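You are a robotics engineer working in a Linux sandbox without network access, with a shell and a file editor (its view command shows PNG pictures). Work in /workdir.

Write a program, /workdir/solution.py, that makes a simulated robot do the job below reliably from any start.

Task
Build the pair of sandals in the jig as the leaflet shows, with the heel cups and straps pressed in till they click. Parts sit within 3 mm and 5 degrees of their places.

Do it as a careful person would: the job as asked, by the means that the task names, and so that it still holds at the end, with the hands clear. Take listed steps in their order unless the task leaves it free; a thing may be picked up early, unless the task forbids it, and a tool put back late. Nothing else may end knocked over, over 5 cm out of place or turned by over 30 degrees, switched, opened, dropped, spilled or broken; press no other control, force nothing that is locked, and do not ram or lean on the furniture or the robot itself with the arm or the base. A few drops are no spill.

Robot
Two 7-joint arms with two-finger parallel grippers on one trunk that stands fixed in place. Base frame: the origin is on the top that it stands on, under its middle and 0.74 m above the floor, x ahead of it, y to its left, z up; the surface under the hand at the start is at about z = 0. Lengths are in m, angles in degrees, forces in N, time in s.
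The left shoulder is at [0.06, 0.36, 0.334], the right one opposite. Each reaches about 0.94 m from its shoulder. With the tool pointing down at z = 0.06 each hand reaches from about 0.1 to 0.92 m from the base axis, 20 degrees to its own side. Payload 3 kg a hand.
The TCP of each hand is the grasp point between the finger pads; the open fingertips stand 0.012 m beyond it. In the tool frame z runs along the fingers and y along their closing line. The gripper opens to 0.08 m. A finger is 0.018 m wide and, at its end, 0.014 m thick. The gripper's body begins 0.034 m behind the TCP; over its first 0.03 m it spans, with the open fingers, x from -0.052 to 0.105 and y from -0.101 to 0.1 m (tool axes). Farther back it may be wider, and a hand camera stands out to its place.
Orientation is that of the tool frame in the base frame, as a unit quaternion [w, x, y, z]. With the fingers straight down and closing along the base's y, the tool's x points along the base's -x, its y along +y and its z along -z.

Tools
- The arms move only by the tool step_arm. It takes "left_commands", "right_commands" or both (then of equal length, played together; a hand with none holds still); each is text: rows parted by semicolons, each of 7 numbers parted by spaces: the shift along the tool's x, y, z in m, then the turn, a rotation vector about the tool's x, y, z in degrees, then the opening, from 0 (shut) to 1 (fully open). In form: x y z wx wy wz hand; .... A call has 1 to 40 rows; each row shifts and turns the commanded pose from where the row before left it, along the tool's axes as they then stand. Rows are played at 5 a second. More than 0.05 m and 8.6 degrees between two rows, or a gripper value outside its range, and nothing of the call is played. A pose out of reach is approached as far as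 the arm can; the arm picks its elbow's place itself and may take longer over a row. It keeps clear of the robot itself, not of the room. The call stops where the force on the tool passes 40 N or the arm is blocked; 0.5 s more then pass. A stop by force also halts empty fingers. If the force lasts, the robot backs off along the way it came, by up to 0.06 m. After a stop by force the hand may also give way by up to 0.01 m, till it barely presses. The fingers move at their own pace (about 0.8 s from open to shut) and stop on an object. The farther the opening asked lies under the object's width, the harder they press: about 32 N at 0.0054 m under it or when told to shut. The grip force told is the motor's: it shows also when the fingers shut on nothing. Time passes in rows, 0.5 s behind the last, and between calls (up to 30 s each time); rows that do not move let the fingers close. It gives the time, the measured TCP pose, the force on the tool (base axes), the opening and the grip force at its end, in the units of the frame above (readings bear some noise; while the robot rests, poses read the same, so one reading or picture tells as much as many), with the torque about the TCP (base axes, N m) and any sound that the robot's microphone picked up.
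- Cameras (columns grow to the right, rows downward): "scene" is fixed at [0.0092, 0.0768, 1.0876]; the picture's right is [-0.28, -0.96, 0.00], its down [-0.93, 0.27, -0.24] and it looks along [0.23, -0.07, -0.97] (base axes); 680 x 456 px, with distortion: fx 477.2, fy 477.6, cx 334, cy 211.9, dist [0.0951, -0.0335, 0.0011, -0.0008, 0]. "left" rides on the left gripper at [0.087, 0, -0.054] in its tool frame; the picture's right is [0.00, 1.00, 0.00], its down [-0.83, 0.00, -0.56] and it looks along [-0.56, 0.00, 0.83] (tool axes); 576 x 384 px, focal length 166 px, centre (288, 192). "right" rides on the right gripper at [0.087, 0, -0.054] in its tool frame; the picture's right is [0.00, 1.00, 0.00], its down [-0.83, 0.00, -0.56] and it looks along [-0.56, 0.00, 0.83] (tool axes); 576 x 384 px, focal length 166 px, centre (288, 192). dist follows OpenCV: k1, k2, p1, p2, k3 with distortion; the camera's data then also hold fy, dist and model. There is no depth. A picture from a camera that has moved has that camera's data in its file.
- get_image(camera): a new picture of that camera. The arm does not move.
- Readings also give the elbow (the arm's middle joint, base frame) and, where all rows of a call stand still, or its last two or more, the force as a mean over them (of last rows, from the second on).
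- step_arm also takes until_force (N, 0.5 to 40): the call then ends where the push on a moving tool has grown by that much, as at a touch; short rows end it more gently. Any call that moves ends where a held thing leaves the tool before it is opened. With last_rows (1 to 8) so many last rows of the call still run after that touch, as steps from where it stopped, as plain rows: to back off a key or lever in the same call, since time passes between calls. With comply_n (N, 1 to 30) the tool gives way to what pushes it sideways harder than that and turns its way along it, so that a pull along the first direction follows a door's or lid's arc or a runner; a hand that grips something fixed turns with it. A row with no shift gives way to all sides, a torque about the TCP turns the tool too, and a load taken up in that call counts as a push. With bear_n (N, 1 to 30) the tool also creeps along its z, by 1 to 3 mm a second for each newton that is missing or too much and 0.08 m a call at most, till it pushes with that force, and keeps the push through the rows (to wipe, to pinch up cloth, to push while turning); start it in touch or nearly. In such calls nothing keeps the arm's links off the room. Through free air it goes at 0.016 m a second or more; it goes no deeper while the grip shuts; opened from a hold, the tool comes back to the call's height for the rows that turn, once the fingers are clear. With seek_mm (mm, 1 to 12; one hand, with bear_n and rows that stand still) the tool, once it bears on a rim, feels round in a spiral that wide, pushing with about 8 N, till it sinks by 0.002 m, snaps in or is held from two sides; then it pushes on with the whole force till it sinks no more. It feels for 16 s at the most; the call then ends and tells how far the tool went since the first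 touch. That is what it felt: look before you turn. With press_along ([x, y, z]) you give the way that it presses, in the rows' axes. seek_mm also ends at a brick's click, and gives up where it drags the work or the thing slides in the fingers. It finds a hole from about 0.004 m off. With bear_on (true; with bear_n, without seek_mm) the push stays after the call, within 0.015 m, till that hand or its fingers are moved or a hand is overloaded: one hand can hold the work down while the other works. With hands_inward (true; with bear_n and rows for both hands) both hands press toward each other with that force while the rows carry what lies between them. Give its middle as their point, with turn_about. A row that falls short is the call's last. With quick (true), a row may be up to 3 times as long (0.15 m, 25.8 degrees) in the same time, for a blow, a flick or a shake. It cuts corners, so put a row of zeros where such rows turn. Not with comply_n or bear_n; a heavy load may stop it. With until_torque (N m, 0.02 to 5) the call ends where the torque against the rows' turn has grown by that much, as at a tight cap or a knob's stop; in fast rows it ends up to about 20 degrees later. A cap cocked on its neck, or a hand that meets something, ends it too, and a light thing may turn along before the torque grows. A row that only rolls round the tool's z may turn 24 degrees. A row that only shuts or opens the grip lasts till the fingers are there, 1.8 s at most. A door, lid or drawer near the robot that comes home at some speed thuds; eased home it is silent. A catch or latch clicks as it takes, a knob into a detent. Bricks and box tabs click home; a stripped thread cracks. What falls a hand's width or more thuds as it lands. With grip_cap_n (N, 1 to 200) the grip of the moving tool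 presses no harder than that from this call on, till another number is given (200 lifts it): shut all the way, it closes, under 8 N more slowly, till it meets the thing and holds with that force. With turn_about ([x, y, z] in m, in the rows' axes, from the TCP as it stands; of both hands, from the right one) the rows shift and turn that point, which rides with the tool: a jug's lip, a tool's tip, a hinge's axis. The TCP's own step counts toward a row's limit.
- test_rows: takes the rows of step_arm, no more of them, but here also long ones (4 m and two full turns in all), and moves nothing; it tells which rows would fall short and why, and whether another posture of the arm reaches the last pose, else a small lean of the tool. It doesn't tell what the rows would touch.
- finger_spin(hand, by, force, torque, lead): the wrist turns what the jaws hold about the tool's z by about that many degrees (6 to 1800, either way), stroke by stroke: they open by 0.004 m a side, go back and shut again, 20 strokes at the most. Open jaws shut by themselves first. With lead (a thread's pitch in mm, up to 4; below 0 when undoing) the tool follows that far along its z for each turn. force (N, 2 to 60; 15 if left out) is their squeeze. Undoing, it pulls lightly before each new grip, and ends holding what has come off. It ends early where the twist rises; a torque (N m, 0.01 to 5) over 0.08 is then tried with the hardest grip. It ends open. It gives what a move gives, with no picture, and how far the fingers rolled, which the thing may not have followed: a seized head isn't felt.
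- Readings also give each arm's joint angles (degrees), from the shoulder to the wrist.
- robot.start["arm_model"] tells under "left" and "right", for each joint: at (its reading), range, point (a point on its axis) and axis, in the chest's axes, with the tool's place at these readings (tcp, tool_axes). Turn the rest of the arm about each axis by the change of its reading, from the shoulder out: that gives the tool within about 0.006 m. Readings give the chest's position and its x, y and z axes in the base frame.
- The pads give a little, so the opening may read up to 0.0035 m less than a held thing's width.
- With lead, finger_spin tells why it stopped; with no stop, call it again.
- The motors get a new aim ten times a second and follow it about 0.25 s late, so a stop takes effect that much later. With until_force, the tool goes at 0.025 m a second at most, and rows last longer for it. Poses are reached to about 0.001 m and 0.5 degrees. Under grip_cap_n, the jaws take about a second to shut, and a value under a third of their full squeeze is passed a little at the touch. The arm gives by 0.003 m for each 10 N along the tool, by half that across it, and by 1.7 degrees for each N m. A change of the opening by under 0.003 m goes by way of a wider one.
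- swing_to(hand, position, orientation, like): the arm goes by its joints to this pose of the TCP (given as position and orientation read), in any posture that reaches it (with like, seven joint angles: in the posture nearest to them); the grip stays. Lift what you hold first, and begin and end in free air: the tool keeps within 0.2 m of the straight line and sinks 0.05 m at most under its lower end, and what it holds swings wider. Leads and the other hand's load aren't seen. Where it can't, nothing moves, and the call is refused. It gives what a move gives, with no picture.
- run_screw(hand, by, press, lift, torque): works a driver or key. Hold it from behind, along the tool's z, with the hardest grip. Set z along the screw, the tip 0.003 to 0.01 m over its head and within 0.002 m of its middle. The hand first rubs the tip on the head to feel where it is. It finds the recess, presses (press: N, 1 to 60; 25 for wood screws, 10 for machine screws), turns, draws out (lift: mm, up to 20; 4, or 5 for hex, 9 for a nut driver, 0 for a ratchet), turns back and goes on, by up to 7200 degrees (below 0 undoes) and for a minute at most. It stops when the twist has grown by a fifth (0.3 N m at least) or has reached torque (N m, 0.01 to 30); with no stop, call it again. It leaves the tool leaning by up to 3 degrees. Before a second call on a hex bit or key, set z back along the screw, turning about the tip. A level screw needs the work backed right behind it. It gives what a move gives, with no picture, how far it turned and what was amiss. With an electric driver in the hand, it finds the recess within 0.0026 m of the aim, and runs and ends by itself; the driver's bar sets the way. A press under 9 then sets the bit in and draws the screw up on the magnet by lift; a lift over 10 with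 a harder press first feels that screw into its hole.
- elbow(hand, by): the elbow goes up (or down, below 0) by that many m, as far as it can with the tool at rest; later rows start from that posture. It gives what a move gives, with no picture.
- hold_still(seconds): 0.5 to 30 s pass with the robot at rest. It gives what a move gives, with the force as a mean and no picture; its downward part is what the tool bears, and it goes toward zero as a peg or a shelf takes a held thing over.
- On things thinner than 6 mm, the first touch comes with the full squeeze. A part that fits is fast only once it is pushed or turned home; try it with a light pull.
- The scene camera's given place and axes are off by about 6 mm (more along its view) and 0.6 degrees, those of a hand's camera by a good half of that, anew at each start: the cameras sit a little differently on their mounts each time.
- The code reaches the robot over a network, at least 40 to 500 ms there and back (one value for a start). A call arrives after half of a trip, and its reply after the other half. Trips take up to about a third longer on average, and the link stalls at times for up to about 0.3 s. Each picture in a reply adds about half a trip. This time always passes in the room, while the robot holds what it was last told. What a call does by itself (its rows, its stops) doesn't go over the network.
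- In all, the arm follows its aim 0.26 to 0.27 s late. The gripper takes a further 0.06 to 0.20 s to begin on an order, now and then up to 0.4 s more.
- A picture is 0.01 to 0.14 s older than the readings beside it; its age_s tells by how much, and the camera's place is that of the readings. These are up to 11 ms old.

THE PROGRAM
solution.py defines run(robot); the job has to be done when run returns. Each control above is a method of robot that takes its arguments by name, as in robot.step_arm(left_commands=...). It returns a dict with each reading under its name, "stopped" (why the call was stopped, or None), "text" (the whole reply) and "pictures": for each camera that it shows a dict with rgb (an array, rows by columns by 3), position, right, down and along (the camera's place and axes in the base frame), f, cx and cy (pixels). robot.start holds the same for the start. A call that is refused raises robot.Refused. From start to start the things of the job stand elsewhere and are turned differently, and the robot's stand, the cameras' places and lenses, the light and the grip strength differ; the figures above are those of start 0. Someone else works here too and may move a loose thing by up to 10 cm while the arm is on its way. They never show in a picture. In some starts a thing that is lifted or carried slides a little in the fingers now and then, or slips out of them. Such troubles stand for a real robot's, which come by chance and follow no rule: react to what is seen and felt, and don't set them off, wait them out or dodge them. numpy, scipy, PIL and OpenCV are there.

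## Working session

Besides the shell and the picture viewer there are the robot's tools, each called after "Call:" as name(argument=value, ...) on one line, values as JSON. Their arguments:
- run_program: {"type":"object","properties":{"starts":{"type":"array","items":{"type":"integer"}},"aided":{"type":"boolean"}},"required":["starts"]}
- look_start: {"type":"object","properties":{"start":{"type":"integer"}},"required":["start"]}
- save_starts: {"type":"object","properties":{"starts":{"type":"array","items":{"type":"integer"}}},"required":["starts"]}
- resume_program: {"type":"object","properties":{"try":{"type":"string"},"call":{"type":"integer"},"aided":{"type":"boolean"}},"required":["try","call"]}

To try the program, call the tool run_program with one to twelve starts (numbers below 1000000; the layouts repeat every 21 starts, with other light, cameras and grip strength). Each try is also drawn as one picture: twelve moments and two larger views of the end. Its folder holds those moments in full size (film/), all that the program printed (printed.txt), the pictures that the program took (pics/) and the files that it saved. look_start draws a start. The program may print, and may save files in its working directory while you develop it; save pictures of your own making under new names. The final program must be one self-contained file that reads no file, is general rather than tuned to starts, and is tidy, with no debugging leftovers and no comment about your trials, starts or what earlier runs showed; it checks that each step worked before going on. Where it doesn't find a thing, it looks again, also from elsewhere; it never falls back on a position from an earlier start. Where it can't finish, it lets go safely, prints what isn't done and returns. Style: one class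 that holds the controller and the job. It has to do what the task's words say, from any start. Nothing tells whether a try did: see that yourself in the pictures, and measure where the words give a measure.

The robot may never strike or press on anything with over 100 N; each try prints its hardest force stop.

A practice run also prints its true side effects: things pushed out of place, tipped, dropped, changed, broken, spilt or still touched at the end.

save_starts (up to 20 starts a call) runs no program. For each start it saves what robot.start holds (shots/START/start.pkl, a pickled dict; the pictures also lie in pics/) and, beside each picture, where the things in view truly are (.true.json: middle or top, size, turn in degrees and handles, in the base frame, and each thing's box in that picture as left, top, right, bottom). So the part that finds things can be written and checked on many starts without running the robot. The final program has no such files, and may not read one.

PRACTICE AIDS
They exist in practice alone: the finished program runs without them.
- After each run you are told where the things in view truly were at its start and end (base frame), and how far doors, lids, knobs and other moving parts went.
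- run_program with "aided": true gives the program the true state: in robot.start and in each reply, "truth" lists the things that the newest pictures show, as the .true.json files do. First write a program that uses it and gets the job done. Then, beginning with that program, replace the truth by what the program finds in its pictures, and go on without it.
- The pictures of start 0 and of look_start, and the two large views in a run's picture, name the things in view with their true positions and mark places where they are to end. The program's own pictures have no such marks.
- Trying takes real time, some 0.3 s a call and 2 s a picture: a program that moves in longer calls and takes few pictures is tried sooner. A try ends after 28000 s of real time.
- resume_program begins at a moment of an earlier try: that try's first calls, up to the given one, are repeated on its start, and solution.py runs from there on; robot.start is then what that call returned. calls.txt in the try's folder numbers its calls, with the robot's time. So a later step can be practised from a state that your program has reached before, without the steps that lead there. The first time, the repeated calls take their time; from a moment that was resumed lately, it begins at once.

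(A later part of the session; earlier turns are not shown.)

```bash
cd /workdir; cat src/00_head.py src/10_things.py
```

```text
"""Builds the pair of child's sandals in the jig, step by step as the leaflet shows."""
import math
from types import SimpleNamespace

import cv2
import numpy as np
from scipy import ndimage, signal
from scipy.spatial import cKDTree
from scipy.spatial.transform import Rotation

inv = np.linalg.inv
norm = np.linalg.norm
HANDS = ('left', 'right')
OTHER = {'left': 'right', 'right': 'left'}
SIDE = {'left': 1, 'right': -1}


# ---------------------------------------------------------------- poses (4 x 4 matrices)

def shift(x=0.0, y=0.0, z=0.0):
    pose = np.eye(4)
    pose[:3, 3] = x, y, z
    return pose


def turn(axis, degrees):
    pose = np.eye(4)
    pose[:3, :3] = Rotation.from_euler(axis, degrees, degrees=True).as_matrix()
    return pose


def nudge(vector):
    """The pose of a shift and a rotation vector, or those of many."""
    vector = np.asarray(vector, float)
    pose = np.tile(np.eye(4), vector.shape[:-1] + (1, 1))
    pose[..., :3, :3], pose[..., :3, 3] = Rotation.from_rotvec(vector[..., 3:6]).as_matrix(), vector[..., :3]
    return pose


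def vector_of(pose):
    return np.r_[pose[:3, 3], Rotation.from_matrix(pose[:3, :3]).as_rotvec()]


def frames(origin, y, z):
    """Poses from their origins and their y and z axes."""
    origin, y, z = np.broadcast_arrays(origin, y, z)
    poses = np.zeros(origin.shape[:-1] + (4, 4))
    poses[..., :3, :] = np.stack([np.cross(y, z), y, z, origin], -1)
    poses[..., 3, 3] = 1
    return poses


def unit(vectors):
    return vectors / np.maximum(norm(vectors, axis=-1, keepdims=True), 1e-12)


def gap(a, b):
    """Distance and angle (degrees) between two poses."""
    step = vector_of(inv(a) @ b)
    return norm(step[:3]), math.degrees(norm(step[3:]))


def apply(pose, points):
    return points @ np.swapaxes(pose[..., :3, :3], -1, -2) + pose[..., None, :3, 3]


def box_distance(points, boxes):
    """Signed distance of points from the nearest of some boxes (low corner, high corner)."""
    x, y, z = np.ascontiguousarray(np.moveaxis(points, -1, 0), np.float32)
    nearest = np.full(x.shape, np.inf, np.float32)
    for low, high in np.asarray(boxes, np.float32):
        dx, dy, dz = (np.maximum(low[i] - v, v - high[i]) for i, v in enumerate((x, y, z)))
        outside = np.sqrt(np.maximum(dx, 0) ** 2 + np.maximum(dy, 0) ** 2 + np.maximum(dz, 0) ** 2)
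        nearest = np.minimum(nearest, outside + np.minimum(np.maximum(np.maximum(dx, dy), dz), 0))
    return nearest


def box_edges(low, high, spacing):
    """Points along the twelve edges of a box."""
    axes = [np.linspace(a, b, max(2, round((b - a) / spacing) + 1)) for a, b in zip(low, high)]
    grid = np.stack(np.meshgrid(*axes, indexing='ij'), -1).reshape(-1, 3)
    return grid[(np.isclose(grid, low) | np.isclose(grid, high)).sum(1) >= 2]


# ---------------------------------------------------------------- the arms (the left one mirrors the right)

DOWN = np.diag([-1.0, 1.0, -1.0, 1.0])
MIRROR = np.diag([1.0, -1.0, 1.0, 1.0])
SHOULDER = shift(.06, -.36, .334)
FLANGE = shift(z=.207) @ turn('z', 180)
LINKS = [turn('x', twist) @ shift(a, 0, d) for a, d, twist in
         ((0, 0, 0), (0, 0, -90), (0, .316, 90), (.0825, 0, 90), (-.0825, .384, -90), (0, 0, 90), (.088, 0, 90))]
LIMITS = np.array([[-160, 160], [-96, 96], [-160, 160], [10, 173], [-160, 160], [-20, 175], [-204, 114]], float)
READY = np.array([0, -25, 0, 150, 0, 55, 0], float)
BALLS = [np.array(balls) for balls in (      # x, y, z, radius of the spheres that fill each link
    [(0, 0, -.17, .059), (0, 0, -.125, .058), (0, -.02, -.07, .058), (0, -.035, 0, .058), (0, -.072, 0, .055)],
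    [(0, 0, .035, .058), (0, 0, .072, .055), (0, -.07, .025, .058), (0, -.12, 0, .058), (0, -.165, 0, .057)],
    [(0, 0, -.105, .057), (.01, .005, -.06, .055), (.05, .03, -.025, .054), (.0825, .025, 0, .054),
     (.0825, .06, 0, .052)],
    [(0, 0, .025, .054), (0, 0, .06, .052), (-.04, .03, .03, .054), (-.0825, .06, 0, .055), (-.0825, .1, 0, .056)],
    [(0, 0, -.225, .056), (0, .04, -.18, .046), (0, .075, -.14, .034), (0, .085, -.1, .032), (0, .09, -.055, .036),
     (0, .078, 0, .05), (0, .035, 0, .05)],
    [(0, 0, .005, .049), (.045, 0, .005, .045), (.088, .035, 0, .046), (.088, -.012, 0, .046)],
    [(0, 0, .068, .046), (0, .045, .08, .028), (0, .068, .083, .022)])]
RADII = np.concatenate([balls[:, 3] for balls in BALLS])
LINK_OF = np.concatenate([[i] * len(balls) for i, balls in enumerate(BALLS)])
FEET = np.array([(.06 + x, .36 * side + y, z, r) for side in (1, -1) for x, y, z, r in
                 ((0, 0, .01, .073), (0, 0, .06, .067), (0, 0, .11, .062), (-.01, .06, 0, .035),
                  (-.01, -.06, 0, .035), (-.07, 0, .04, .085))])
SHY_FEET = np.array([(.06, .36 * side, z, r) for side in (1, -1) for z, r in      # what the robot keeps out of
                     ((0, .113), (.045, .109), (.085, .109), (.121, .109))])
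MAST = np.array([(0, 0, z, .03) for z in np.arange(.2, 1.0, .04)] + [(0, 0, 1.0, .12)]
                + [(.005, 0, z, .055) for z in (.01, .05, .09, .13)] + [(.04, 0, .13, .035)])
PALM = [((-.032, -.102, -.105), (.032, .102, -.034)), ((-.052, -.014, -.066), (-.03, .014, -.038)),
        ((.072, -.015, -.078), (.107, .015, -.040)), ((.03, -.006, -.095), (.08, .006, -.06)),
        ((-.012, -.1, -.125), (.012, .1, -.105))]
TIP = .013
FINGER = [((-.009, 0, 0), (.009, .016, TIP)), ((-.0095, 0, -.011), (.0095, .021, 0)),
          ((-.0105, .001, -.036), (.0105, .0265, -.011))]
HAND_BALLS = np.array([(.092, 0, -.069, .018), (-.028, 0, -.052, .027)] + [
    (0, side * y, z, r) for y, z, r in ((.081, -.053, .022), (.043, -.06, .028), (.088, -.1, .014),
                                        (.01, 0, .013), (.013, -.025, .014)) for side in (1, -1)])
WIDEST = .08
LENS = shift(.087, 0, -.054) @ turn('y', -34.25) @ turn('z', 90)


def link(i, angle):
    pose = np.zeros(np.shape(angle) + (4, 4))
    pose[..., 0, 0] = pose[..., 1, 1] = np.cos(angle)
    pose[..., 1, 0] = np.sin(angle)
    pose[..., 0, 1] = -np.sin(angle)
    pose[..., 2, 2] = pose[..., 3, 3] = 1
    return LINKS[i] @ pose


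def forward(hand, joints):
    """The tool's pose and the middles of the links' spheres at these joint readings."""
    angles = np.radians(np.asarray(joints, float) * [1, 1, 1, -1, 1, -1, 1] + [0, 0, 0, 0, 0, 180, 0])
    pose, middles = SHOULDER if hand == 'right' else MIRROR @ SHOULDER, []
    for i, balls in enumerate(BALLS):
        pose = pose @ link(i, angles[..., i])
        middles.append(apply(pose, balls[:, :3]))
    return pose @ (FLANGE if hand == 'right' else FLANGE @ MIRROR), np.concatenate(middles, -2)


def inverse(hand, tools, last=np.arange(-203, 114, 8)):
    """All postures for some tool poses, for given readings of the last joint: (index of the pose, readings)."""
    tools = np.reshape(tools, (-1, 4, 4))
    if hand == 'left':
        tools = MIRROR @ tools @ MIRROR
    q7 = np.radians(last)
    wrist = ((inv(SHOULDER) @ tools @ inv(FLANGE))[:, None] @ inv(link(6, q7))).reshape(-1, 4, 4)
    index, q7 = np.repeat(np.arange(len(tools)), len(q7)), np.tile(q7, len(tools))
    back = -np.einsum('nji,nj->ni', wrist[:, :3, :3], wrist[:, :3, 3])
    upper, lower = math.hypot(.0825, .316), math.hypot(.0825, .384)
    upper_at, lower_at = math.atan2(-.316, -.0825), math.atan2(.384, -.0825)
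    bend = (upper ** 2 + lower ** 2 - (back ** 2).sum(1)) / (2 * upper * lower)
    q4 = (upper_at - lower_at + np.arccos(np.clip(bend, -1, 1)) + np.pi) % (2 * np.pi) - np.pi
    across, along = upper * np.cos(upper_at - q4) + .0825, upper * np.sin(upper_at - q4) - .384
    lean = along / np.maximum(np.hypot(back[:, 0], back[:, 1]), 1e-9)
    k = np.flatnonzero((np.abs(bend) < 1) & (np.abs(lean) < 1))
    branch, k = np.repeat([1, -1], len(k)), np.tile(k, 2)
    q6 = (np.arctan2(back[k, 0], back[k, 1]) + branch * np.arccos(lean[k]) + 1) % (2 * np.pi) - 1
    sixth = link(5, q6)[:, :3, :3]
    seen = np.einsum('nij,nj->ni', sixth, back[k])
    q5 = (np.arctan2(0, across[k]) - np.arctan2(seen[:, 1], seen[:, 0]) + np.pi) % (2 * np.pi) - np.pi
    third = wrist[k, :3, :3] @ np.swapaxes(link(3, q4[k])[:, :3, :3] @ link(4, q5)[:, :3, :3] @ sixth, 1, 2)
    joints = np.degrees(np.vstack([np.stack([
        np.arctan2(sign * third[:, 1, 2], sign * third[:, 0, 2]), sign * np.arccos(np.clip(third[:, 2, 2], -1, 1)),
        np.arctan2(sign * third[:, 2, 1], -sign * third[:, 2, 0]), -q4[k], q5, np.pi - q6, q7[k]], 1)
        for sign in (1, -1)]))
    allowed = ((joints > LIMITS[:, 0]) & (joints < LIMITS[:, 1])).all(1)
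    return np.tile(index[k], 2)[allowed], joints[allowed]


def hand_boxes(opening):
    finger = np.array(FINGER) + [0, opening / 2, 0]
    return np.concatenate([PALM, finger, np.sort(finger * [1, -1, 1], 1)])


def hand_distance(points, opening):
    """How far points (tool frame; one set for each opening) are from the hand."""
    folded = np.array(points, np.float32)
    folded[..., 1] = np.abs(folded[..., 1]) - np.asarray(opening)[..., None] / 2
    return np.minimum(box_distance(points, PALM), box_distance(folded, FINGER))


PALM_POINTS = np.vstack([box_edges(*box, .026) for box in PALM[:3]])
FINGER_POINTS = np.vstack([box_edges(*box, .007 + .003 * i) for i, box in enumerate(FINGER)])
HAND_POINTS = np.vstack([PALM_POINTS, FINGER_POINTS, FINGER_POINTS * [1, -1, 1]])
HAND_SPREAD = np.repeat([(0, 0, 0), (0, .5, 0), (0, -.5, 0)], [len(PALM_POINTS)] + 2 * [len(FINGER_POINTS)], 0)


def hand_points(opening):
    return HAND_POINTS + HAND_SPREAD * np.asarray(opening)[..., None, None]


def hand_balls(opening):
    """The middles of the spheres that fill the hand; the last four ride on the fingers."""
    spread = np.zeros((len(HAND_BALLS), 3))
    spread[-4:, 1] = .5, -.5, .5, -.5
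    return HAND_BALLS[:, :3] + spread * np.asarray(opening)[..., None, None]


def ball_gaps(middles, radii, others, other_radii):
    """The least distance between two sets of spheres, for many postures."""
    square = ((middles ** 2).sum(-1)[..., :, None] + (others ** 2).sum(-1)[..., None, :]
              - 2 * middles @ np.swapaxes(others, -1, -2))
    return (np.sqrt(np.maximum(square, 0)) - radii[:, None] - other_radii).min((-1, -2))


# ---------------------------------------------------------------- the kit (x to the toes, z up; left sandal)

MM = .001
OUTLINE = MM * np.array([
    (-92.8, -4.8), (-92, -8.5), (-90.5, -13.5), (-87.9, -19.2), (-85.6, -22), (-79.7, -25.9), (-74.7, -27.6),
    (-65.8, -28.1), (-51.8, -27.7), (-44.8, -26.3), (-36.8, -24.1), (-29.8, -22.8), (-15.8, -21), (-8.7, -20.8),
    (-2.6, -22.1), (4.4, -25), (13.4, -29.3), (25.3, -36.4), (29.2, -38.1), (35.1, -39.2), (48.2, -39.7),
    (56.2, -39), (61.2, -37.4), (71.1, -33.1), (77, -29.7), (83.2, -25.7), (88.2, -20.8), (90.3, -17.9),
    (92.5, -13), (92.6, 6), (92.1, 8), (89.7, 12.1), (83.3, 18.5), (75.3, 24.2), (64.4, 30.9), (56.3, 34.9),
    (50.3, 36.7), (42.3, 38.4), (31.3, 39.3), (24.2, 38.4), (14.2, 36.2), (5.2, 33.6), (-1.8, 31), (-10.8, 28.8),
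    (-21.8, 27.7), (-30.8, 27.1), (-52.7, 28), (-66.8, 27.6), (-73.8, 26.7), (-79.8, 24.4), (-85.5, 20.8),
    (-88.2, 17.1), (-90.6, 12), (-92.5, 5)])
PEG_HOLES = MM * np.array([(-84.1, -.7, 3.05), (-53.6, -21.2, 3.05), (-53.6, 19.8, 3.05), (11, 29.2, 3.25),
                           (11, -21.8, 3.25), (51.7, 29.4, 3.25), (51.7, -32.7, 3.25)])
CUSHION_HOLE = MM * np.array([-63, -.7, 14])
PEG = .0183
SOLES = {'outsole': .006, 'midsole': .009, 'footbed': .005}
PEGGED = ('heel cup', 'instep strap', 'toe strap')
STEPS = (*SOLES, 'cushion', *PEGGED)
SEATS = {'outsole': (0, .0527, .021), 'midsole': (0, .0527, .027), 'footbed': (0, .0527, .036),     # in the jig
         'cushion': (-.063, -.0007, 0), 'heel cup': (-.06605, -.0007, .005),                          # on the footbed
         'instep strap': (.011, .0037, .005), 'toe strap': (.0517, -.00165, .005)}
ENTRY = {'outsole': .029, 'midsole': .023, 'footbed': .014, 'cushion': .005} | dict.fromkeys(PEGGED, PEG)
SYMMETRY = {'cushion': 20, 'instep strap': 180, 'toe strap': 180}
TINTS = {'jig': (.4, .4, .4), 'outsole': (-.4, -.4, -.4), 'midsole': (0, .3, .8), 'footbed': (1, .2, -.8),
         'cushion': (.5, .5, -1), 'heel cup': (.75, -2.4, 1.05), 'instep strap': (1, -.8, -.2),
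         'toe strap': (-1, .2, .8)}    # the colour weights that fall across each thing's outline


def both_sides(boxes):
    boxes = np.array(boxes, float)
    return np.concatenate([boxes, np.sort(boxes * [1, -1, 1], 1)])


# The bench, from the table under the jig's middle: the table, the board, the jig's plate, then on both
# sides a rack, the soles' two rails and a cushion's stand. Beyond it lies what the arms keep out of.
BENCH = np.concatenate([
    [((-2, -2, -1), (2, 2, 0)), ((-.155, -.43, -.01), (.155, .43, .009)), ((-.12, -.105, 0), (.12, .105, .021))],
    both_sides([((-.151, .19, 0), (-.074, .42, .029)), ((-.018, .148, 0), (-.01, .408, .017)),
                ((.09, .148, 0), (.098, .408, .017)), ((-.123, .147, 0), (-.107, .163, .017))])])
BEYOND = [((.36, -2, -1), (2, 2, 2)), ((-2, -2, -1), (2, -.63, 2)), ((-2, .585, -1), (2, 2, .05)),
          ((-2, .76, -1), (2, 2, .3))]
PINS = both_sides([((x - .003, .0497 + y, .02), (x + .003, .0557 + y, .05)) for x, y in MM * np.array(
    [(85.3, -27.8), (85.3, 21.7), (30.5, -41.6), (30.5, 42.9), (-89, -23.1), (-89, 22.4)])])
JIG_BALLS = np.array([(*pin.mean(0)[:2], z, .003) for pin in PINS for z in (.03, .039, .047)]
                     + [(*p, 0) for p in box_edges(*BENCH[2], .03) if p[2] > .02])
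RACK_POINTS = np.array([p for box in BENCH[3:] for p in box_edges(*box, .03) if p[2] > .02])


def room_distance(points):
    """How far points (bench frame) are from the bench, the leaning leaflet and the room around them."""
    x, y, z = np.moveaxis(points, -1, 0)
    leaflet = np.maximum(np.maximum(.94 * (.168 + .36 * z - x), z - .27), np.abs(y) - .38)
    nearest = np.minimum(box_distance(points, BEYOND), np.minimum(leaflet, z - .029))
    low = z < .07
    nearest[low] = np.minimum(box_distance(points[low], np.concatenate([BENCH, BEYOND])), leaflet[low])
    return nearest


def ring(x, y, radius, z, corners=12):
    angles = np.linspace(0, 2 * np.pi, corners, endpoint=False)
    return np.c_[x + radius * np.cos(angles), y + radius * np.sin(angles), np.full(corners, z)]


def solid_edges(sections):
    """The edges of a solid swept through cross-sections, as rows of start, end and the two faces' normals."""
    after = np.roll(sections, -1, 1)
    sides = unit(np.cross(after[:-1] + after[1:] - sections[:-1] - sections[1:],
                          sections[1:] + after[1:] - sections[:-1] - after[:-1]))
    sides *= np.sign(((sections[:-1] - sections[:-1].mean(1, keepdims=True)) * sides).sum((1, 2)))[:, None, None]
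    caps = [np.broadcast_to(unit((sections[i] - sections[j]).mean(0)), (1,) + sections.shape[1:])
            for i, j in ((0, 1), (-1, -2))]
    faces = np.concatenate([caps[0], sides, caps[1]])
    return np.concatenate([np.stack([sections[:-1], sections[1:], sides, np.roll(sides, 1, 1)], 2),
                           np.stack([sections, after, faces[:-1], faces[1:]], 2)]).reshape(-1, 4, 3)


def line_edges(loop, hollow=False):
    """The edges of a loop on a top face; they show from every side above it."""
    after = np.roll(loop, -1, 0)
    outward = unit(np.cross(after - loop, (0, 0, 1)))
    outward *= np.sign(((loop - loop.mean(0)) * outward).sum()) * (-1 if hollow else 1)
    return np.stack([loop, after, outward * .01 + (0, 0, 1), outward * .01 - (0, 0, 1)], 1)


def along(edges, spacing):
    """Evenly spaced points on edges, and the edge that each lies on."""
    counts = np.maximum(1, np.round(norm(edges[:, 1] - edges[:, 0], axis=1) / spacing)).astype(int)
    index = np.repeat(np.arange(len(edges)), counts)
    share = np.concatenate([(np.arange(count) + .5) / count for count in counts])[:, None]
    return edges[index, 0] * (1 - share) + edges[index, 1] * share, index


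def thinned(points, spacing):
    """The points that are left where none may be nearer to another than this."""
    tree, keep = cKDTree(points), np.ones(len(points), bool)
    for i, point in enumerate(points):
        if keep[i]:
            keep[tree.query_ball_point(point, spacing)] = False
            keep[i] = True
    return points[keep]


def make_model(kind, edges, skin=(), solids=(), pegs=(), spacing=.0015):
    """A thing's shape: sampled edges to fit to pictures, and points on its skin to keep the hands off."""
    posts = [np.array([ring(x, y, .0023, 0), ring(x, y, .0023, .003 - PEG), ring(x, y, .001, -PEG)]) for x, y in pegs]
    every = np.concatenate([edges] + [solid_edges(post) for post in posts])
    points, index = along(every, spacing)
    body = np.vstack([points[index < len(edges)], np.reshape(skin, (-1, 3))])
    tips = np.reshape([(x, y, -PEG) for x, y in pegs], (-1, 3))
    fine = np.vstack([tips, body, points[index >= len(edges)]])
    return SimpleNamespace(
        kind=kind, points=points, tangents=unit(every[index, 1] - every[index, 0]), faces=every[index, 2:],
        on_peg=index >= len(edges), solids=list(solids), posts=posts, tips=tips, spacing=spacing,
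        tints=np.where(index[:, None] < len(edges), TINTS[kind], TINTS['outsole']),
        body=thinned(body, .006), cloud=thinned(fine, .005 if pegs else .009), fine=thinned(fine, .0015),
        middle=(body.min(0) + body.max(0)) / 2)


def swept_model(kind, solids, pegs):
    skin = [along(np.stack([solid, np.roll(solid, -1, 1)], 2).reshape(-1, 2, 3), .002)[0] for solid in solids]
    return make_model(kind, np.concatenate([solid_edges(solid) for solid in solids]), np.vstack(skin), solids, pegs)


def grasps_round(model, middle, closing, depths, cost, reach=.04):
    """Grasps that close along an axis on a point, coming from all round that axis."""
    first = unit(np.cross(closing, (1, 0, 0) if abs(closing[0]) < .9 else (0, 1, 0)))
    angles = np.radians(np.arange(0, 360, 15))[:, None]
    ways = first * np.cos(angles) + np.cross(closing, first) * np.sin(angles)
    for depth in depths:
        for tool in frames(middle - ways * (.002 + depth), closing, ways):
            yield from grasps_at(model, tool, cost + 1500 * depth, reach)


def grasps_at(model, tool, cost, reach=.04, spare=.014):
    """The grasp at a tool pose, centred on what lies between the pads, with the camera to either side."""
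    local = apply(inv(tool), model.fine)
    held = local[(np.abs(local - (0, 0, .002)) < (.009, reach, .01)).all(1), 1]
    if len(held) < 6 or np.ptp(held) > max(.0085, 4 * reach - .04):
        return
    width, centre = np.ptp(held), (held.max() + held.min()) / 2
    opening, local = min(width + spare, WIDEST - .001), local - (0, centre, 0)
    passing = np.concatenate([local[::2] + (0, 0, back) for back in (0, .012, .03)])
    if hand_distance(local, width).min() > -.0008 and hand_distance(passing, opening).min() > .0025:
        for flip in (0, 180):
            yield tool @ shift(y=centre) @ turn('z', flip), width, opening, cost + 4000 * width * (width < .01)


def by_the_pegs(model):
    """Grasps on each peg, closing on it from four sides."""
    for tip in model.tips:
        for closing in ring(0, 0, 1, 0, 8)[:4]:
            yield from grasps_round(model, tip + (0, 0, .007), closing, (.003,), 50, .009)


def with_grasps(model, *sets):
    tools, widths, openings, costs = map(np.array, zip(*(grasp for grasps in sets for grasp in grasps)))
    model.grasps = SimpleNamespace(tools=tools, widths=widths, openings=openings, costs=costs)
    return model


def joined(sets):
    """One set of arrays from several."""
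    return SimpleNamespace(**{name: np.concatenate([vars(one)[name] for one in sets]) for name in vars(sets[0])})


def chosen(arrays, index):
    return SimpleNamespace(**{name: values[index] for name, values in vars(arrays).items()})


def varied(model, index, strays):
    """Grasps that stray a little from regular ones, and how safe each is: its bite, and its room round the part."""
    regular = chosen(model.grasps, index)
    tools = regular.tools @ nudge(strays)
    local = np.float32(apply(inv(tools), model.fine[::2]))
    x, y, z = np.moveaxis(local, -1, 0)
    bite = np.minimum(.009 - np.abs(x), .011 - np.abs(z - .001)) * (np.abs(y) < regular.widths[:, None] / 2 + .008)
    low, high = np.where(bite > 0, y, .04).min(1, keepdims=True), np.where(bite > 0, y, -.04).max(1, keepdims=True)
    widths, centres = np.abs(high - low)[:, 0], (high + low) / 2 * (0, 1, 0, 0, 0, 0)
    openings = np.minimum(widths + .009, WIDEST - .001)
    safety = np.min([(bite * (np.abs(y - side) < .002)).max(1) - .002 for side in (low, high)] + [
        hand_distance(local[:, ::2] - centres[:, None, :3] + (0, 0, back), openings).min(1) for back in (0, .01, .025)], 0)
    costs = regular.costs + 60 + 250 * norm(strays[:, [3, 5]], axis=1)
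    return (SimpleNamespace(tools=tools @ nudge(centres), widths=widths, openings=openings, costs=costs),
            np.where(np.abs(widths - regular.widths) < .004, safety, -1))


def strap_model(kind, span, height):
    """An arched band on two flanged feet, each with a peg."""
    angles = np.linspace(0, np.pi, 400)
    arch = np.c_[0 * angles, span * np.sign(np.cos(angles)) * np.abs(np.cos(angles)) ** .77,
                 .0023 + (height - .0023) * np.abs(np.sin(angles)) ** .77]
    length = np.r_[0, np.cumsum(norm(np.diff(arch, axis=0), axis=1))]
    arch = np.stack([np.interp(np.linspace(0, length[-1], 25), length, axis) for axis in arch.T], 1)
    outward = unit(np.cross(np.gradient(arch, axis=0), (1, 0, 0)))
    corners = ((1, 1), (-1, 1), (-1, -1), (1, -1))
    band = np.stack([arch + (.01 * a, 0, 0) + outward * .0015 * b for a, b in corners], 1)
    feet = [np.array([[(.0097 * a, y + .004 * b, z) for a, b in corners] for z in (0, .0023)]) for y in (span, -span)]
    model = swept_model(kind, [band] + feet, [(0, span), (0, -span)])
    model.top = arch[12] + (0, 0, .0015)
    across = [grasps_round(model, arch[i], np.array([1.0, 0, 0]), (0, .004), 2.5 * abs(i - 12))
              for i in range(3, 22, 3)]
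    pinches = [grasps_round(model, arch[i], outward[i], (.003, .006), 0, .009)
               for i in (3, 4, 6, 10, 12, 14, 18, 20, 21)]
    by_the_feet = grasps_round(model, np.array([0, 0, .001]), np.array([0, 1.0, 0]), (.003, .008), 30)
    return with_grasps(model, *across, *pinches, by_the_feet, by_the_pegs(model),
                       grasps_at(model, shift(z=TIP + .0045) @ DOWN, 25))


def cup_model():
    """A wall bent to a U, highest at the back, on three pegs."""
    angles = np.radians(np.arange(0, 91, 15))
    half = np.r_[np.c_[2 - 20.15 * np.cos(angles), 20.45 * np.sin(angles), 0 * angles],
                 [(x, 20.5, 0) for x in (5.5, 9, 12.4, 15.9, 19.3)]]
    line = MM * np.r_[half[:0:-1] * (1, -1, 1), half]
    heights = MM * np.array([32.1, 31.4, 30.5, 29.7, 28.9, 26.4, 23.9, 22.6, 21.6, 19.1, 15.5, 11.9])
    rise = np.r_[heights[:0:-1], heights][:, None] * (0, 0, 1)
    outward = unit(np.cross((0, 0, 1), np.gradient(line, axis=0)))
    wall = np.stack([line + outward * .00215 * a + rise * b for a, b in ((1, 0), (1, 1), (-1, 1), (-1, 0))], 1)
    model = swept_model('heel cup', [wall], [(-.018, 0), (.0124, .0205), (.0124, -.0205)])
    model.top = np.array([-.013, 0, .0321])
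    across = [grasps_round(model, MM * np.array(point), np.array([0, 1.0, 0]), (0, .004), 0)
              for point in ((4, 0, 14), (7, 0, 10))]
    pinches = [grasps_round(model, line[i] + rise[i] - (0, 0, .009), outward[i], (0, .003), 10, .009)
               for i in (4, 7, 9, 11, 13, 15, 18)]
    edgeways = [grasps_round(model, line[i] + rise[i] / 2, np.array([0, 0, 1.0]), (0,), 60) for i in (6, 8, 14, 16)]
    return with_grasps(model, *across, *pinches, *edgeways, by_the_pegs(model))


def sole_model(kind, side):
    """A flat sole with its holes, gripped across the waist."""
    mirror, thickness = (1, SIDE[side], 1), SOLES[kind]
    bottom = np.c_[OUTLINE, np.zeros(len(OUTLINE))] * mirror
    top = bottom + (0, 0, thickness)
    holes = {'outsole': [], 'midsole': PEG_HOLES, 'footbed': [*PEG_HOLES, CUSHION_HOLE]}[kind]
    rim = solid_edges(np.array([bottom, top]))[len(top):] if kind == 'outsole' else line_edges(top)
    edges = np.concatenate([rim] + [line_edges(ring(*hole * mirror, thickness, 14 if hole[2] < .01 else 36), True)
                                    for hole in holes])
    skin = [bottom] + [top * (1, share, 1) for share in (-.6, -.2, .2, .6)]
    model = make_model(kind, edges, np.vstack(skin), spacing=.002)
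    model.outline, model.inside = top, top * (.45, .5, 1)
    model.boxes = np.array([((a, -half, 0), (b, half, thickness - .0015))
                            for a, b, half in ((-.094, 0, .029), (0, .07, .04), (.07, .094, .031))])
    return with_grasps(model, *(
        grasps_at(model, shift(x, 0, TIP + tips) @ turn('z', yaw * SIDE[side]) @ DOWN, cost + 12000 * (tips + .0015),
                  spare=.011)
        for x, yaw, cost in ((-.018, 3.7, 0), (-.01, 4, 25), (-.03, 5, 20), (-.042, 5.4, 45), (-.058, 0, 60))
        for tips in (-.0015, .0015)))


def cushion_model():
    """A disc with a chamfer below and a low dome."""
    disc = np.array([ring(0, 0, radius, z, 36) for radius, z in MM * np.array(
        [(11.5, 0), (12.8, 1.5), (12.8, 6.8), (6, 7.8)])])
    model = make_model('cushion', solid_edges(disc), (), [disc])
    model.top = np.array([0, 0, .0083])
    return with_grasps(model, *(grasps_at(model, shift(z=TIP + tips) @ turn('z', yaw) @ DOWN, cost)
                                for yaw in range(0, 180, 20) for tips, cost in ((.004, 0), (.0055, 60))))


def jig_model():
    """The jig's dark plate with its two light footprints."""
    prints = [np.c_[(OUTLINE + (0, .0527)) * (1, side), np.full(len(OUTLINE), .021)] for side in (1, -1)]
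    plate = np.array([(.1192 * a, .1042 * b, .021) for a, b in ((1, 1), (-1, 1), (-1, -1), (1, -1))])
    rim = solid_edges(np.array([plate * (1, 1, 0), plate]))[8:]
    model = make_model('jig', np.concatenate([line_edges(loop) for loop in prints] + [rim]), spacing=.003)
    model.tints[(np.abs(model.points[:, :2]) > plate[0, :2] - .001).any(1)] = -1, 0, .3
    model.outline = plate
    return model


def make_models():
    """The model of each thing, under its kind and the sandal's side."""
    shared = [cushion_model(), cup_model(), strap_model('instep strap', .0255, .0397),
              strap_model('toe strap', .0311, .0266)]
    models = {(model.kind, side): model for model in shared for side in HANDS}
    return models | {(kind, side): sole_model(kind, side) for kind in SOLES for side in HANDS}
```

```bash
cd /workdir; cat src/30_motion.py
```

```text
# ---------------------------------------------------------------- the robot and the job

BACK = .035          # how far behind a grasp the open hand starts and ends
LOOSE = .008         # how much wider than a part the fingers must be able to open
HOVER = .018         # how far over its holes or the jig's pins a part is first held
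CRUISE = .075        # the height that a hand keeps where it has nothing to do lower down
SHY = .024           # how far the robot keeps its links from one another
AWKWARD = 420        # the cost of a way home above which a better grasp is searched for
STRAY = np.array([.009, 0, .007, .3, .2, .3])      # how far such a grasp may differ from a regular one
HANDOVER = 160       # what passing a part between the hands costs, against an awkward grip or posture


class SandalMaker:
    """The controller of the two arms and their cameras, and the job."""

    def __init__(self, robot):
        self.robot = robot
        self.state = dict(robot.start)
        self.rng = np.random.default_rng(1)
        models = make_models()
        self.aim = {hand: self.tool(hand) for hand in HANDS}
        self.opening = {hand: WIDEST for hand in HANDS}
        self.mount = {hand: np.eye(4) for hand in HANDS}     # how each camera really sits on its hand
        self.held = {hand: None for hand in HANDS}
        self.rests = {hand: READY for hand in HANDS}
        self.refused = {hand: np.full((1, 7), np.inf) for hand in HANDS}
        self.bench, self.jig, self.jig_model = None, None, jig_model()
        self.parts = [SimpleNamespace(kind=kind, side=side, model=models[kind, side], pose=np.eye(4), known=False,
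                                      sure=False, pressed=False, rest=None,
                                      grasps=joined([models[kind, side].grasps]))
                      for kind in STEPS for side in HANDS]
        self.heard = ''

    # ------------------------------------------------------------ readings

    def tool(self, hand):
        w, x, y, z = self.state[hand + '_orientation']
        pose = shift(*self.state[hand + '_position'])
        pose[:3, :3] = Rotation.from_quat([x, y, z, w]).as_matrix()
        return pose

    def joints(self, hand):
        return np.array(self.state[hand + '_joint angles'], float)

    def width(self, hand):
        return self.state[hand + '_grip_width']

    def take(self, reply):
        """Notes a reply's readings and sounds; what a hand holds moves with it. Returns why it was stopped."""
        self.state.update(reply)
        self.heard += ' %s' % reply.get('heard', '')
        for hand, part in self.held.items():
            if part:
                part.pose = self.tool(hand) @ part.in_hand
        return reply['stopped']

    # ------------------------------------------------------------ clearances

    def room_gap(self, points):
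        return room_distance(apply(inv(self.bench), points))

    def load(self, hand):
        """Points on what the hand holds, in the tool's frame."""
        part = self.held[hand]
        return apply(part.in_hand, part.model.cloud) if part else np.zeros((0, 3))

    def robot_balls(self, hand, alone):
        """The spheres of the fixed parts and the other arm (as it stands or at rest), true and as the robot shuns them."""
        links = forward(OTHER[hand], self.rests[OTHER[hand]] if alone else self.joints(OTHER[hand]))[1]
        return np.vstack([FEET, MAST, np.c_[links, RADII]]), np.vstack([SHY_FEET, MAST, np.c_[links, RADII + SHY]])

    def hand_gap(self, hand, tools, opening, skip=None, load=None, alone=False):
        """The hand's and its load's least distance from everything but its own arm, at each tool pose."""
        tools = np.reshape(tools, (-1, 4, 4))
        opening = np.broadcast_to(opening, len(tools))
        points = apply(tools, hand_points(opening))
        gaps = self.room_gap(points).min(1)
        clouds = [apply(self.jig, JIG_BALLS[:, :3]), apply(self.bench, RACK_POINTS)] + [
            apply(part.pose, part.model.cloud) for part in self.parts
            if part.known and part is not skip and part is not self.held[hand]]
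        if not alone:
            clouds.append(apply(self.tool(OTHER[hand]), hand_points(self.width(OTHER[hand]))))
        small = np.vstack(clouds)
        small = np.c_[small, np.r_[JIG_BALLS[:, 3], np.zeros(len(small) - len(JIG_BALLS))]]
        large, shunned = self.robot_balls(hand, alone)
        balls = np.vstack([small, large])
        gaps = np.minimum(gaps, ball_gaps(apply(tools, hand_balls(opening)), HAND_BALLS[:, 3],
                                          shunned[:, :3], shunned[:, 3]))
        for chunk in np.array_split(np.flatnonzero(gaps > -.002), len(tools) // 40 + 1):
            if len(chunk):
                span = points[chunk].reshape(-1, 3)
                near = balls[box_distance(balls[:, :3], [(span.min(0), span.max(0))]) - balls[:, 3] < .05]
                apart = hand_distance(apply(inv(tools[chunk]), near[:, :3]), opening[chunk]) - near[:, 3]
                gaps[chunk] = np.minimum(gaps[chunk], apart.min(1, initial=1))
        if load is not None and len(load):
            carried = apply(tools, load)
            apart = cKDTree(small[:, :3]).query(carried, distance_upper_bound=.04)[0] - .003
            gaps = np.minimum(gaps, np.minimum(apart, self.room_gap(carried)).min(1))
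            gaps = np.minimum(gaps, ball_gaps(carried[:, ::4], np.zeros(len(load[::4])), large[:, :3], large[:, 3]))
        return gaps

    def arm_gap(self, hand, joints, alone=False):
        """The links' least distance from the robot itself and from the room, in each posture."""
        tools, middles = forward(hand, joints)
        shunned = self.robot_balls(hand, alone)[1]
        free, outer, inner, upper = LINK_OF >= 2, LINK_OF >= 4, LINK_OF <= 1, LINK_OF <= 3
        gaps = [ball_gaps(middles[:, free], RADII[free], shunned[:, :3], shunned[:, 3]),
                ball_gaps(middles[:, outer], RADII[outer], middles[:, inner], RADII[inner] + SHY),
                ball_gaps(apply(tools, HAND_BALLS[:, :3]), HAND_BALLS[:, 3], middles[:, upper], RADII[upper] + SHY),
                (np.minimum(self.room_gap(middles[:, free]), middles[:, free, 2] - .055) - RADII[free]).min(1)]
        if not alone:
            local = apply(inv(self.tool(OTHER[hand])), middles[:, free])
            gaps.append((hand_distance(local, self.width(OTHER[hand])) - RADII[free] - SHY).min(1))
        return np.min(gaps, 0)

    def lowest(self, hand, tools):
        return apply(tools, np.vstack([hand_points(self.width(hand)), self.load(hand)]))[..., 2].min(-1)

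    def clearance(self, hand, joints):
        return np.minimum(self.arm_gap(hand, joints),
                          self.hand_gap(hand, forward(hand, joints)[0], self.width(hand), load=self.load(hand)))

    def postures(self, hand, tools, start=None, alone=False):
        """The best posture for each tool pose, and its cost (infinite where there is none)."""
        tools = np.reshape(tools, (-1, 4, 4))
        start = self.joints(hand) if start is None else start
        index, joints = inverse(hand, tools)
        best, costs = np.zeros((len(tools), 7)), np.full(len(tools), np.inf)
        if len(index):
            apart = self.arm_gap(hand, joints, alone)
            spare = np.minimum(joints - LIMITS[:, 0], LIMITS[:, 1] - joints)
            cost = (.25 * np.abs(joints - start).max(1) + np.abs(joints - READY) @ [.06, .06, .12, 0, .12, .04, .03]
                    + 2000 * np.maximum(.03 - apart, 0) + np.maximum(10 - spare, 0).sum(1) * 2
                    + .5 * np.maximum(np.abs(joints[:, 4]) - 90, 0))
            cost[(apart < .006) | (np.abs(joints[:, None] - self.refused[hand]).max(2).min(1) < 8)] = np.inf
            order = np.argsort(-cost)
            best[index[order]], costs[index[order]] = joints[order], cost[order]
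        return best, costs

    def nearby(self, hand, tool, joints, alone=False):
        """The clear posture for a tool pose that lies next to a given posture, or None."""
        _, found = inverse(hand, tool, joints[6] + np.arange(-30, 30.1, 1.5))
        found = found[np.abs(found - joints).max(1) < 45]
        if not len(found):
            return None
        apart = self.arm_gap(hand, found, alone)
        cost = norm(found - joints, axis=1) + 2000 * np.maximum(.012 - apart, 0)
        return found[cost.argmin()] if apart[cost.argmin()] > .003 else None

    # ------------------------------------------------------------ motion

    def swing(self, hand, tool, like=None):
        """One move by the joints, which ends more exactly than rows do."""
        x, y, z, w = Rotation.from_matrix(tool[:3, :3]).as_quat().tolist()
        like = self.joints(hand) if like is None else like
        try:
            reply = self.robot.swing_to(hand=hand, position=tool[:3, 3].tolist(), orientation=[w, x, y, z],
                                        like=like.tolist())
        except self.robot.Refused:
            return False
        stopped = self.take(reply)
        self.aim[hand] = self.tool(hand) if stopped else tool
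        self.check_hold(hand)
        if stopped or gap(self.tool(hand), tool)[0] > .006:
            raise RuntimeError('the %s arm did not get where it was sent (%s)' % (hand, stopped))
        return True

    def route(self, hand, goal):
        """Postures that lead clear of everything to a goal: straight, over the top, or by two growing trees."""
        start = self.joints(hand)
        ends = np.array([start, goal])
        allowed = np.minimum(self.clearance(hand, ends) - .002, .018)
        floor = np.minimum(self.lowest(hand, forward(hand, ends)[0]) - .004, CRUISE)

        def free(a, b):
            way = np.linspace(a, b, int(np.abs(b - a).max() / 2.5) + 2)
            away = np.maximum(np.abs(way[:, None] - ends).max(2) - 4, 0)
            high = self.lowest(hand, forward(hand, way)[0]) >= np.minimum(floor + .002 * away, CRUISE).min(1)
            return high.all() and (self.clearance(hand, way) >= np.minimum(allowed + .0006 * away, .018).min(1)).all()

        def shortened(path):
            while len(path) > 1:
                step = next(i for i in range(len(path) - 1, 0, -1) if i == 1 or free(path[0], path[i]))
                path = path[step:]
                yield path[0]

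        if free(start, goal):
            return [goal]
        trees = [[[start]], [[goal]]]
        raised = [self.nearby(hand, shift(z=rise) @ forward(hand, end)[0], end) for rise in (.05, .1) for end in ends]
        for attempt in range(260):
            near, far = trees[attempt % 2], trees[1 - attempt % 2]
            if attempt < len(raised) and raised[attempt] is not None:
                wish = raised[attempt]
            else:
                between = start + (goal - start) * self.rng.uniform(-.1, 1.1)
                wish = between + (READY - between) * self.rng.uniform(0, .8) + self.rng.normal(0, 8 + attempt / 8, 7)
            path = min(near, key=lambda branch: norm(branch[-1] - wish))
            step = np.clip(wish, *LIMITS.T) - path[-1]
            new = path[-1] + step * min(1, (50 if attempt % 4 < 2 else 20) / np.abs(step).max(initial=1))
            if free(path[-1], new):
                near.append(path + [new])
                other = min(far, key=lambda branch: norm(branch[-1] - new))
                if free(new, other[-1]):
                    whole = path + [new] + other[::-1]
                    return list(shortened(whole[::-1] if attempt % 2 else whole))
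        return None

    def travel(self, hand, goal, needed=True):
        """Takes the arm to a posture. Returns whether it got there."""
        for longest in np.outer((1, .5, .25), (75, 60, 75, 60, 90, 90, 130)):
            if np.abs(goal - self.joints(hand)).max() < .3:
                return True
            path = self.route(hand, goal)
            if path is None:
                break
            for a, b in zip([self.joints(hand)] + path, path):
                way = np.linspace(a, b, int((np.abs(b - a) / longest).max()) + 2)[1:]
                if not all(self.swing(hand, forward(hand, joints)[0], joints) for joints in way):
                    break
            else:
                return True
        self.refused[hand] = np.vstack([self.refused[hand], goal])
        if needed:
            raise RuntimeError('the %s arm found no way to its goal' % hand)
        return False

    def rows(self, hand, steps, **options):
        """Plays steps (tool frame) with the fingers as they were last told. Returns why it was stopped."""
        text = ';'.join(' '.join('%.5f' % value for value in (*step[:3], *np.degrees(step[3:]),
                                                              self.opening[hand] / WIDEST)) for step in steps)
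        return self.take(self.robot.step_arm(**{hand + '_commands': text}, **options))

    def glide(self, hand, tool, pace=.02, **options):
        """A straight move, at so many metres a row. Returns why it was stopped."""
        start = self.aim[hand]
        whole, (length, angle) = vector_of(inv(start) @ tool), gap(start, tool)
        count = min(40, math.ceil(max(length / pace, angle / 6, 1)))
        way = [start @ nudge(whole * i / count) for i in range(count + 1)]
        stopped = self.rows(hand, [vector_of(inv(a) @ b) for a, b in zip(way, way[1:])], **options)
        self.aim[hand] = tool
        if stopped:
            gone = vector_of(inv(start) @ self.tool(hand))[:3] @ whole[:3] / max(length ** 2, 1e-9)
            self.aim[hand] = start @ nudge(whole * np.clip(gone, -1, 1))
        self.check_hold(hand)
        return stopped

    def set_fingers(self, hand, opening):
        """Opens the fingers so wide, or shuts them at 0. Returns how wide they then are."""
        self.opening[hand] = min(opening, WIDEST)
        if abs(self.width(hand) - opening) > .001 or not opening:
            self.rows(hand, [np.zeros(6)])
        return self.width(hand)

    def check_hold(self, hand):
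        part = self.held[hand]
        if part and self.width(hand) < max(.4 * part.width, part.width - .008):
            self.held[hand], part.known = None, False
            raise RuntimeError('the %s slipped out of the %s hand' % (part.model.kind, hand))

    def choose_rests(self):
        """Gives each arm a resting posture as far out as the room allows."""
        rests = READY + np.array([(out, lean, 0, bend, 0, 0, 0) for out in (-15, 0, 12)
                                  for lean, bend in ((0, 0), (-15, -5))])
        for hand in HANDS:
            gaps = np.minimum(self.arm_gap(hand, rests, True),
                              self.hand_gap(hand, forward(hand, rests)[0], WIDEST, alone=True))
            self.rests[hand] = rests[np.argmax(np.minimum(gaps, .04))]

    def rest(self, hand):
        return np.abs(self.rests[hand] - self.joints(hand)).max() < 3 or self.travel(hand, self.rests[hand], False)

    def park(self, hand):
        """Takes an arm out of the other's way, and the other first where that one bars the way."""
        if not (self.rest(hand) or self.rest(OTHER[hand]) and self.rest(hand)):
            raise RuntimeError('the %s arm finds no way back' % hand)

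    # ------------------------------------------------------------ looking

    def robot_boxes(self):
        """The arms' feet and the hands as boxes that hide what is behind them."""
        return [(np.eye(4), both_sides([((-.09, .29, 0), (.125, .43, .3))]))] + [
            (self.tool(hand), np.delete(hand_boxes(self.width(hand)), (2, 3), 0) + [[-.0007], [.0007]])
            for hand in HANDS]

    def bench_boxes(self, skip=None):
        """The same for the bench, the jig's pins and the soles that are held or lie in the jig."""
        return [(self.bench, BENCH[1:] + [[.0015], [-.0015]]), (self.jig, PINS)] + [
            (part.pose, part.model.boxes) for part in self.in_jig() + list(self.held.values())
            if part and part.kind in SOLES and part is not skip]

    def picture(self, camera):
        view = make_view(self.robot.get_image(camera=camera)['pictures'][camera], self.robot_boxes(), camera)
        view.pose = view.given @ self.mount.get(camera, np.eye(4))
        return view

    def look(self, hand, points, distance, others=(), steepest=90, flattest=35, margin=.022):
        """Takes a hand's camera to a clear view of some points, unlike the other views, and takes a picture."""
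        target, count, draw = points.mean(0), 1200, self.rng.uniform
        still = [boxes for boxes in self.robot_boxes() if gap(boxes[0], self.tool(hand))[0] > 0]
        still += self.bench_boxes()[:2]
        for farthest in (1.4, 1.8, 2.4):
            around, up = draw(0, 2 * np.pi, count), np.radians(draw(flattest, steepest, count))
            toward = -np.c_[np.cos(around) * np.cos(up), np.sin(around) * np.cos(up), np.sin(up)]
            ranges = distance * draw(.9, farthest, count)
            tools = frames(target - toward * ranges[:, None], unit(np.cross(toward, draw(-1, 1, (count, 3)))), toward)
            tools[:, :3, :3] = tools[:, :3, :3] @ Rotation.from_euler('yx', draw((-.25, -.35), (.25, -.1), (count, 2))).as_matrix()
            tools = tools @ inv(LENS)
            costs = 100 * ranges / distance
            for view in others:
                between = np.degrees(np.arccos(np.clip(toward @ unit(target - view.pose[:3, 3]), -1, 1)))
                costs += 2.5 * np.maximum(np.maximum(55 - between, between - 125), 0)
            keep = np.flatnonzero(self.lowest(hand, tools) > CRUISE)
            keep = keep[np.argsort(costs[keep])[:500]]
            keep = keep[self.hand_gap(hand, tools[keep], self.width(hand), load=self.load(hand)) > margin][:200]
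            joints, posture_costs = self.postures(hand, tools[keep])
            costs = costs[keep] + posture_costs + np.where(self.arm_gap(hand, joints) < margin - .015, np.inf, 0)
            best = np.argsort(costs)[:40]
            for i in best:
                trial = SimpleNamespace(pose=tools[keep[i]] @ LENS, focal=166, centre=np.array([288, 192]),
                                        size=np.array([576, 330]), bend=np.zeros(2), blockers=still)
                costs[i] += 250 * hidden(trial, points).mean()
            for i in best[np.argsort(costs[best])[:3]]:
                if np.isfinite(costs[i]) and self.travel(hand, joints[i], needed=False):
                    return self.picture(hand)
        raise RuntimeError('the %s hand finds no place to look from' % hand)
```

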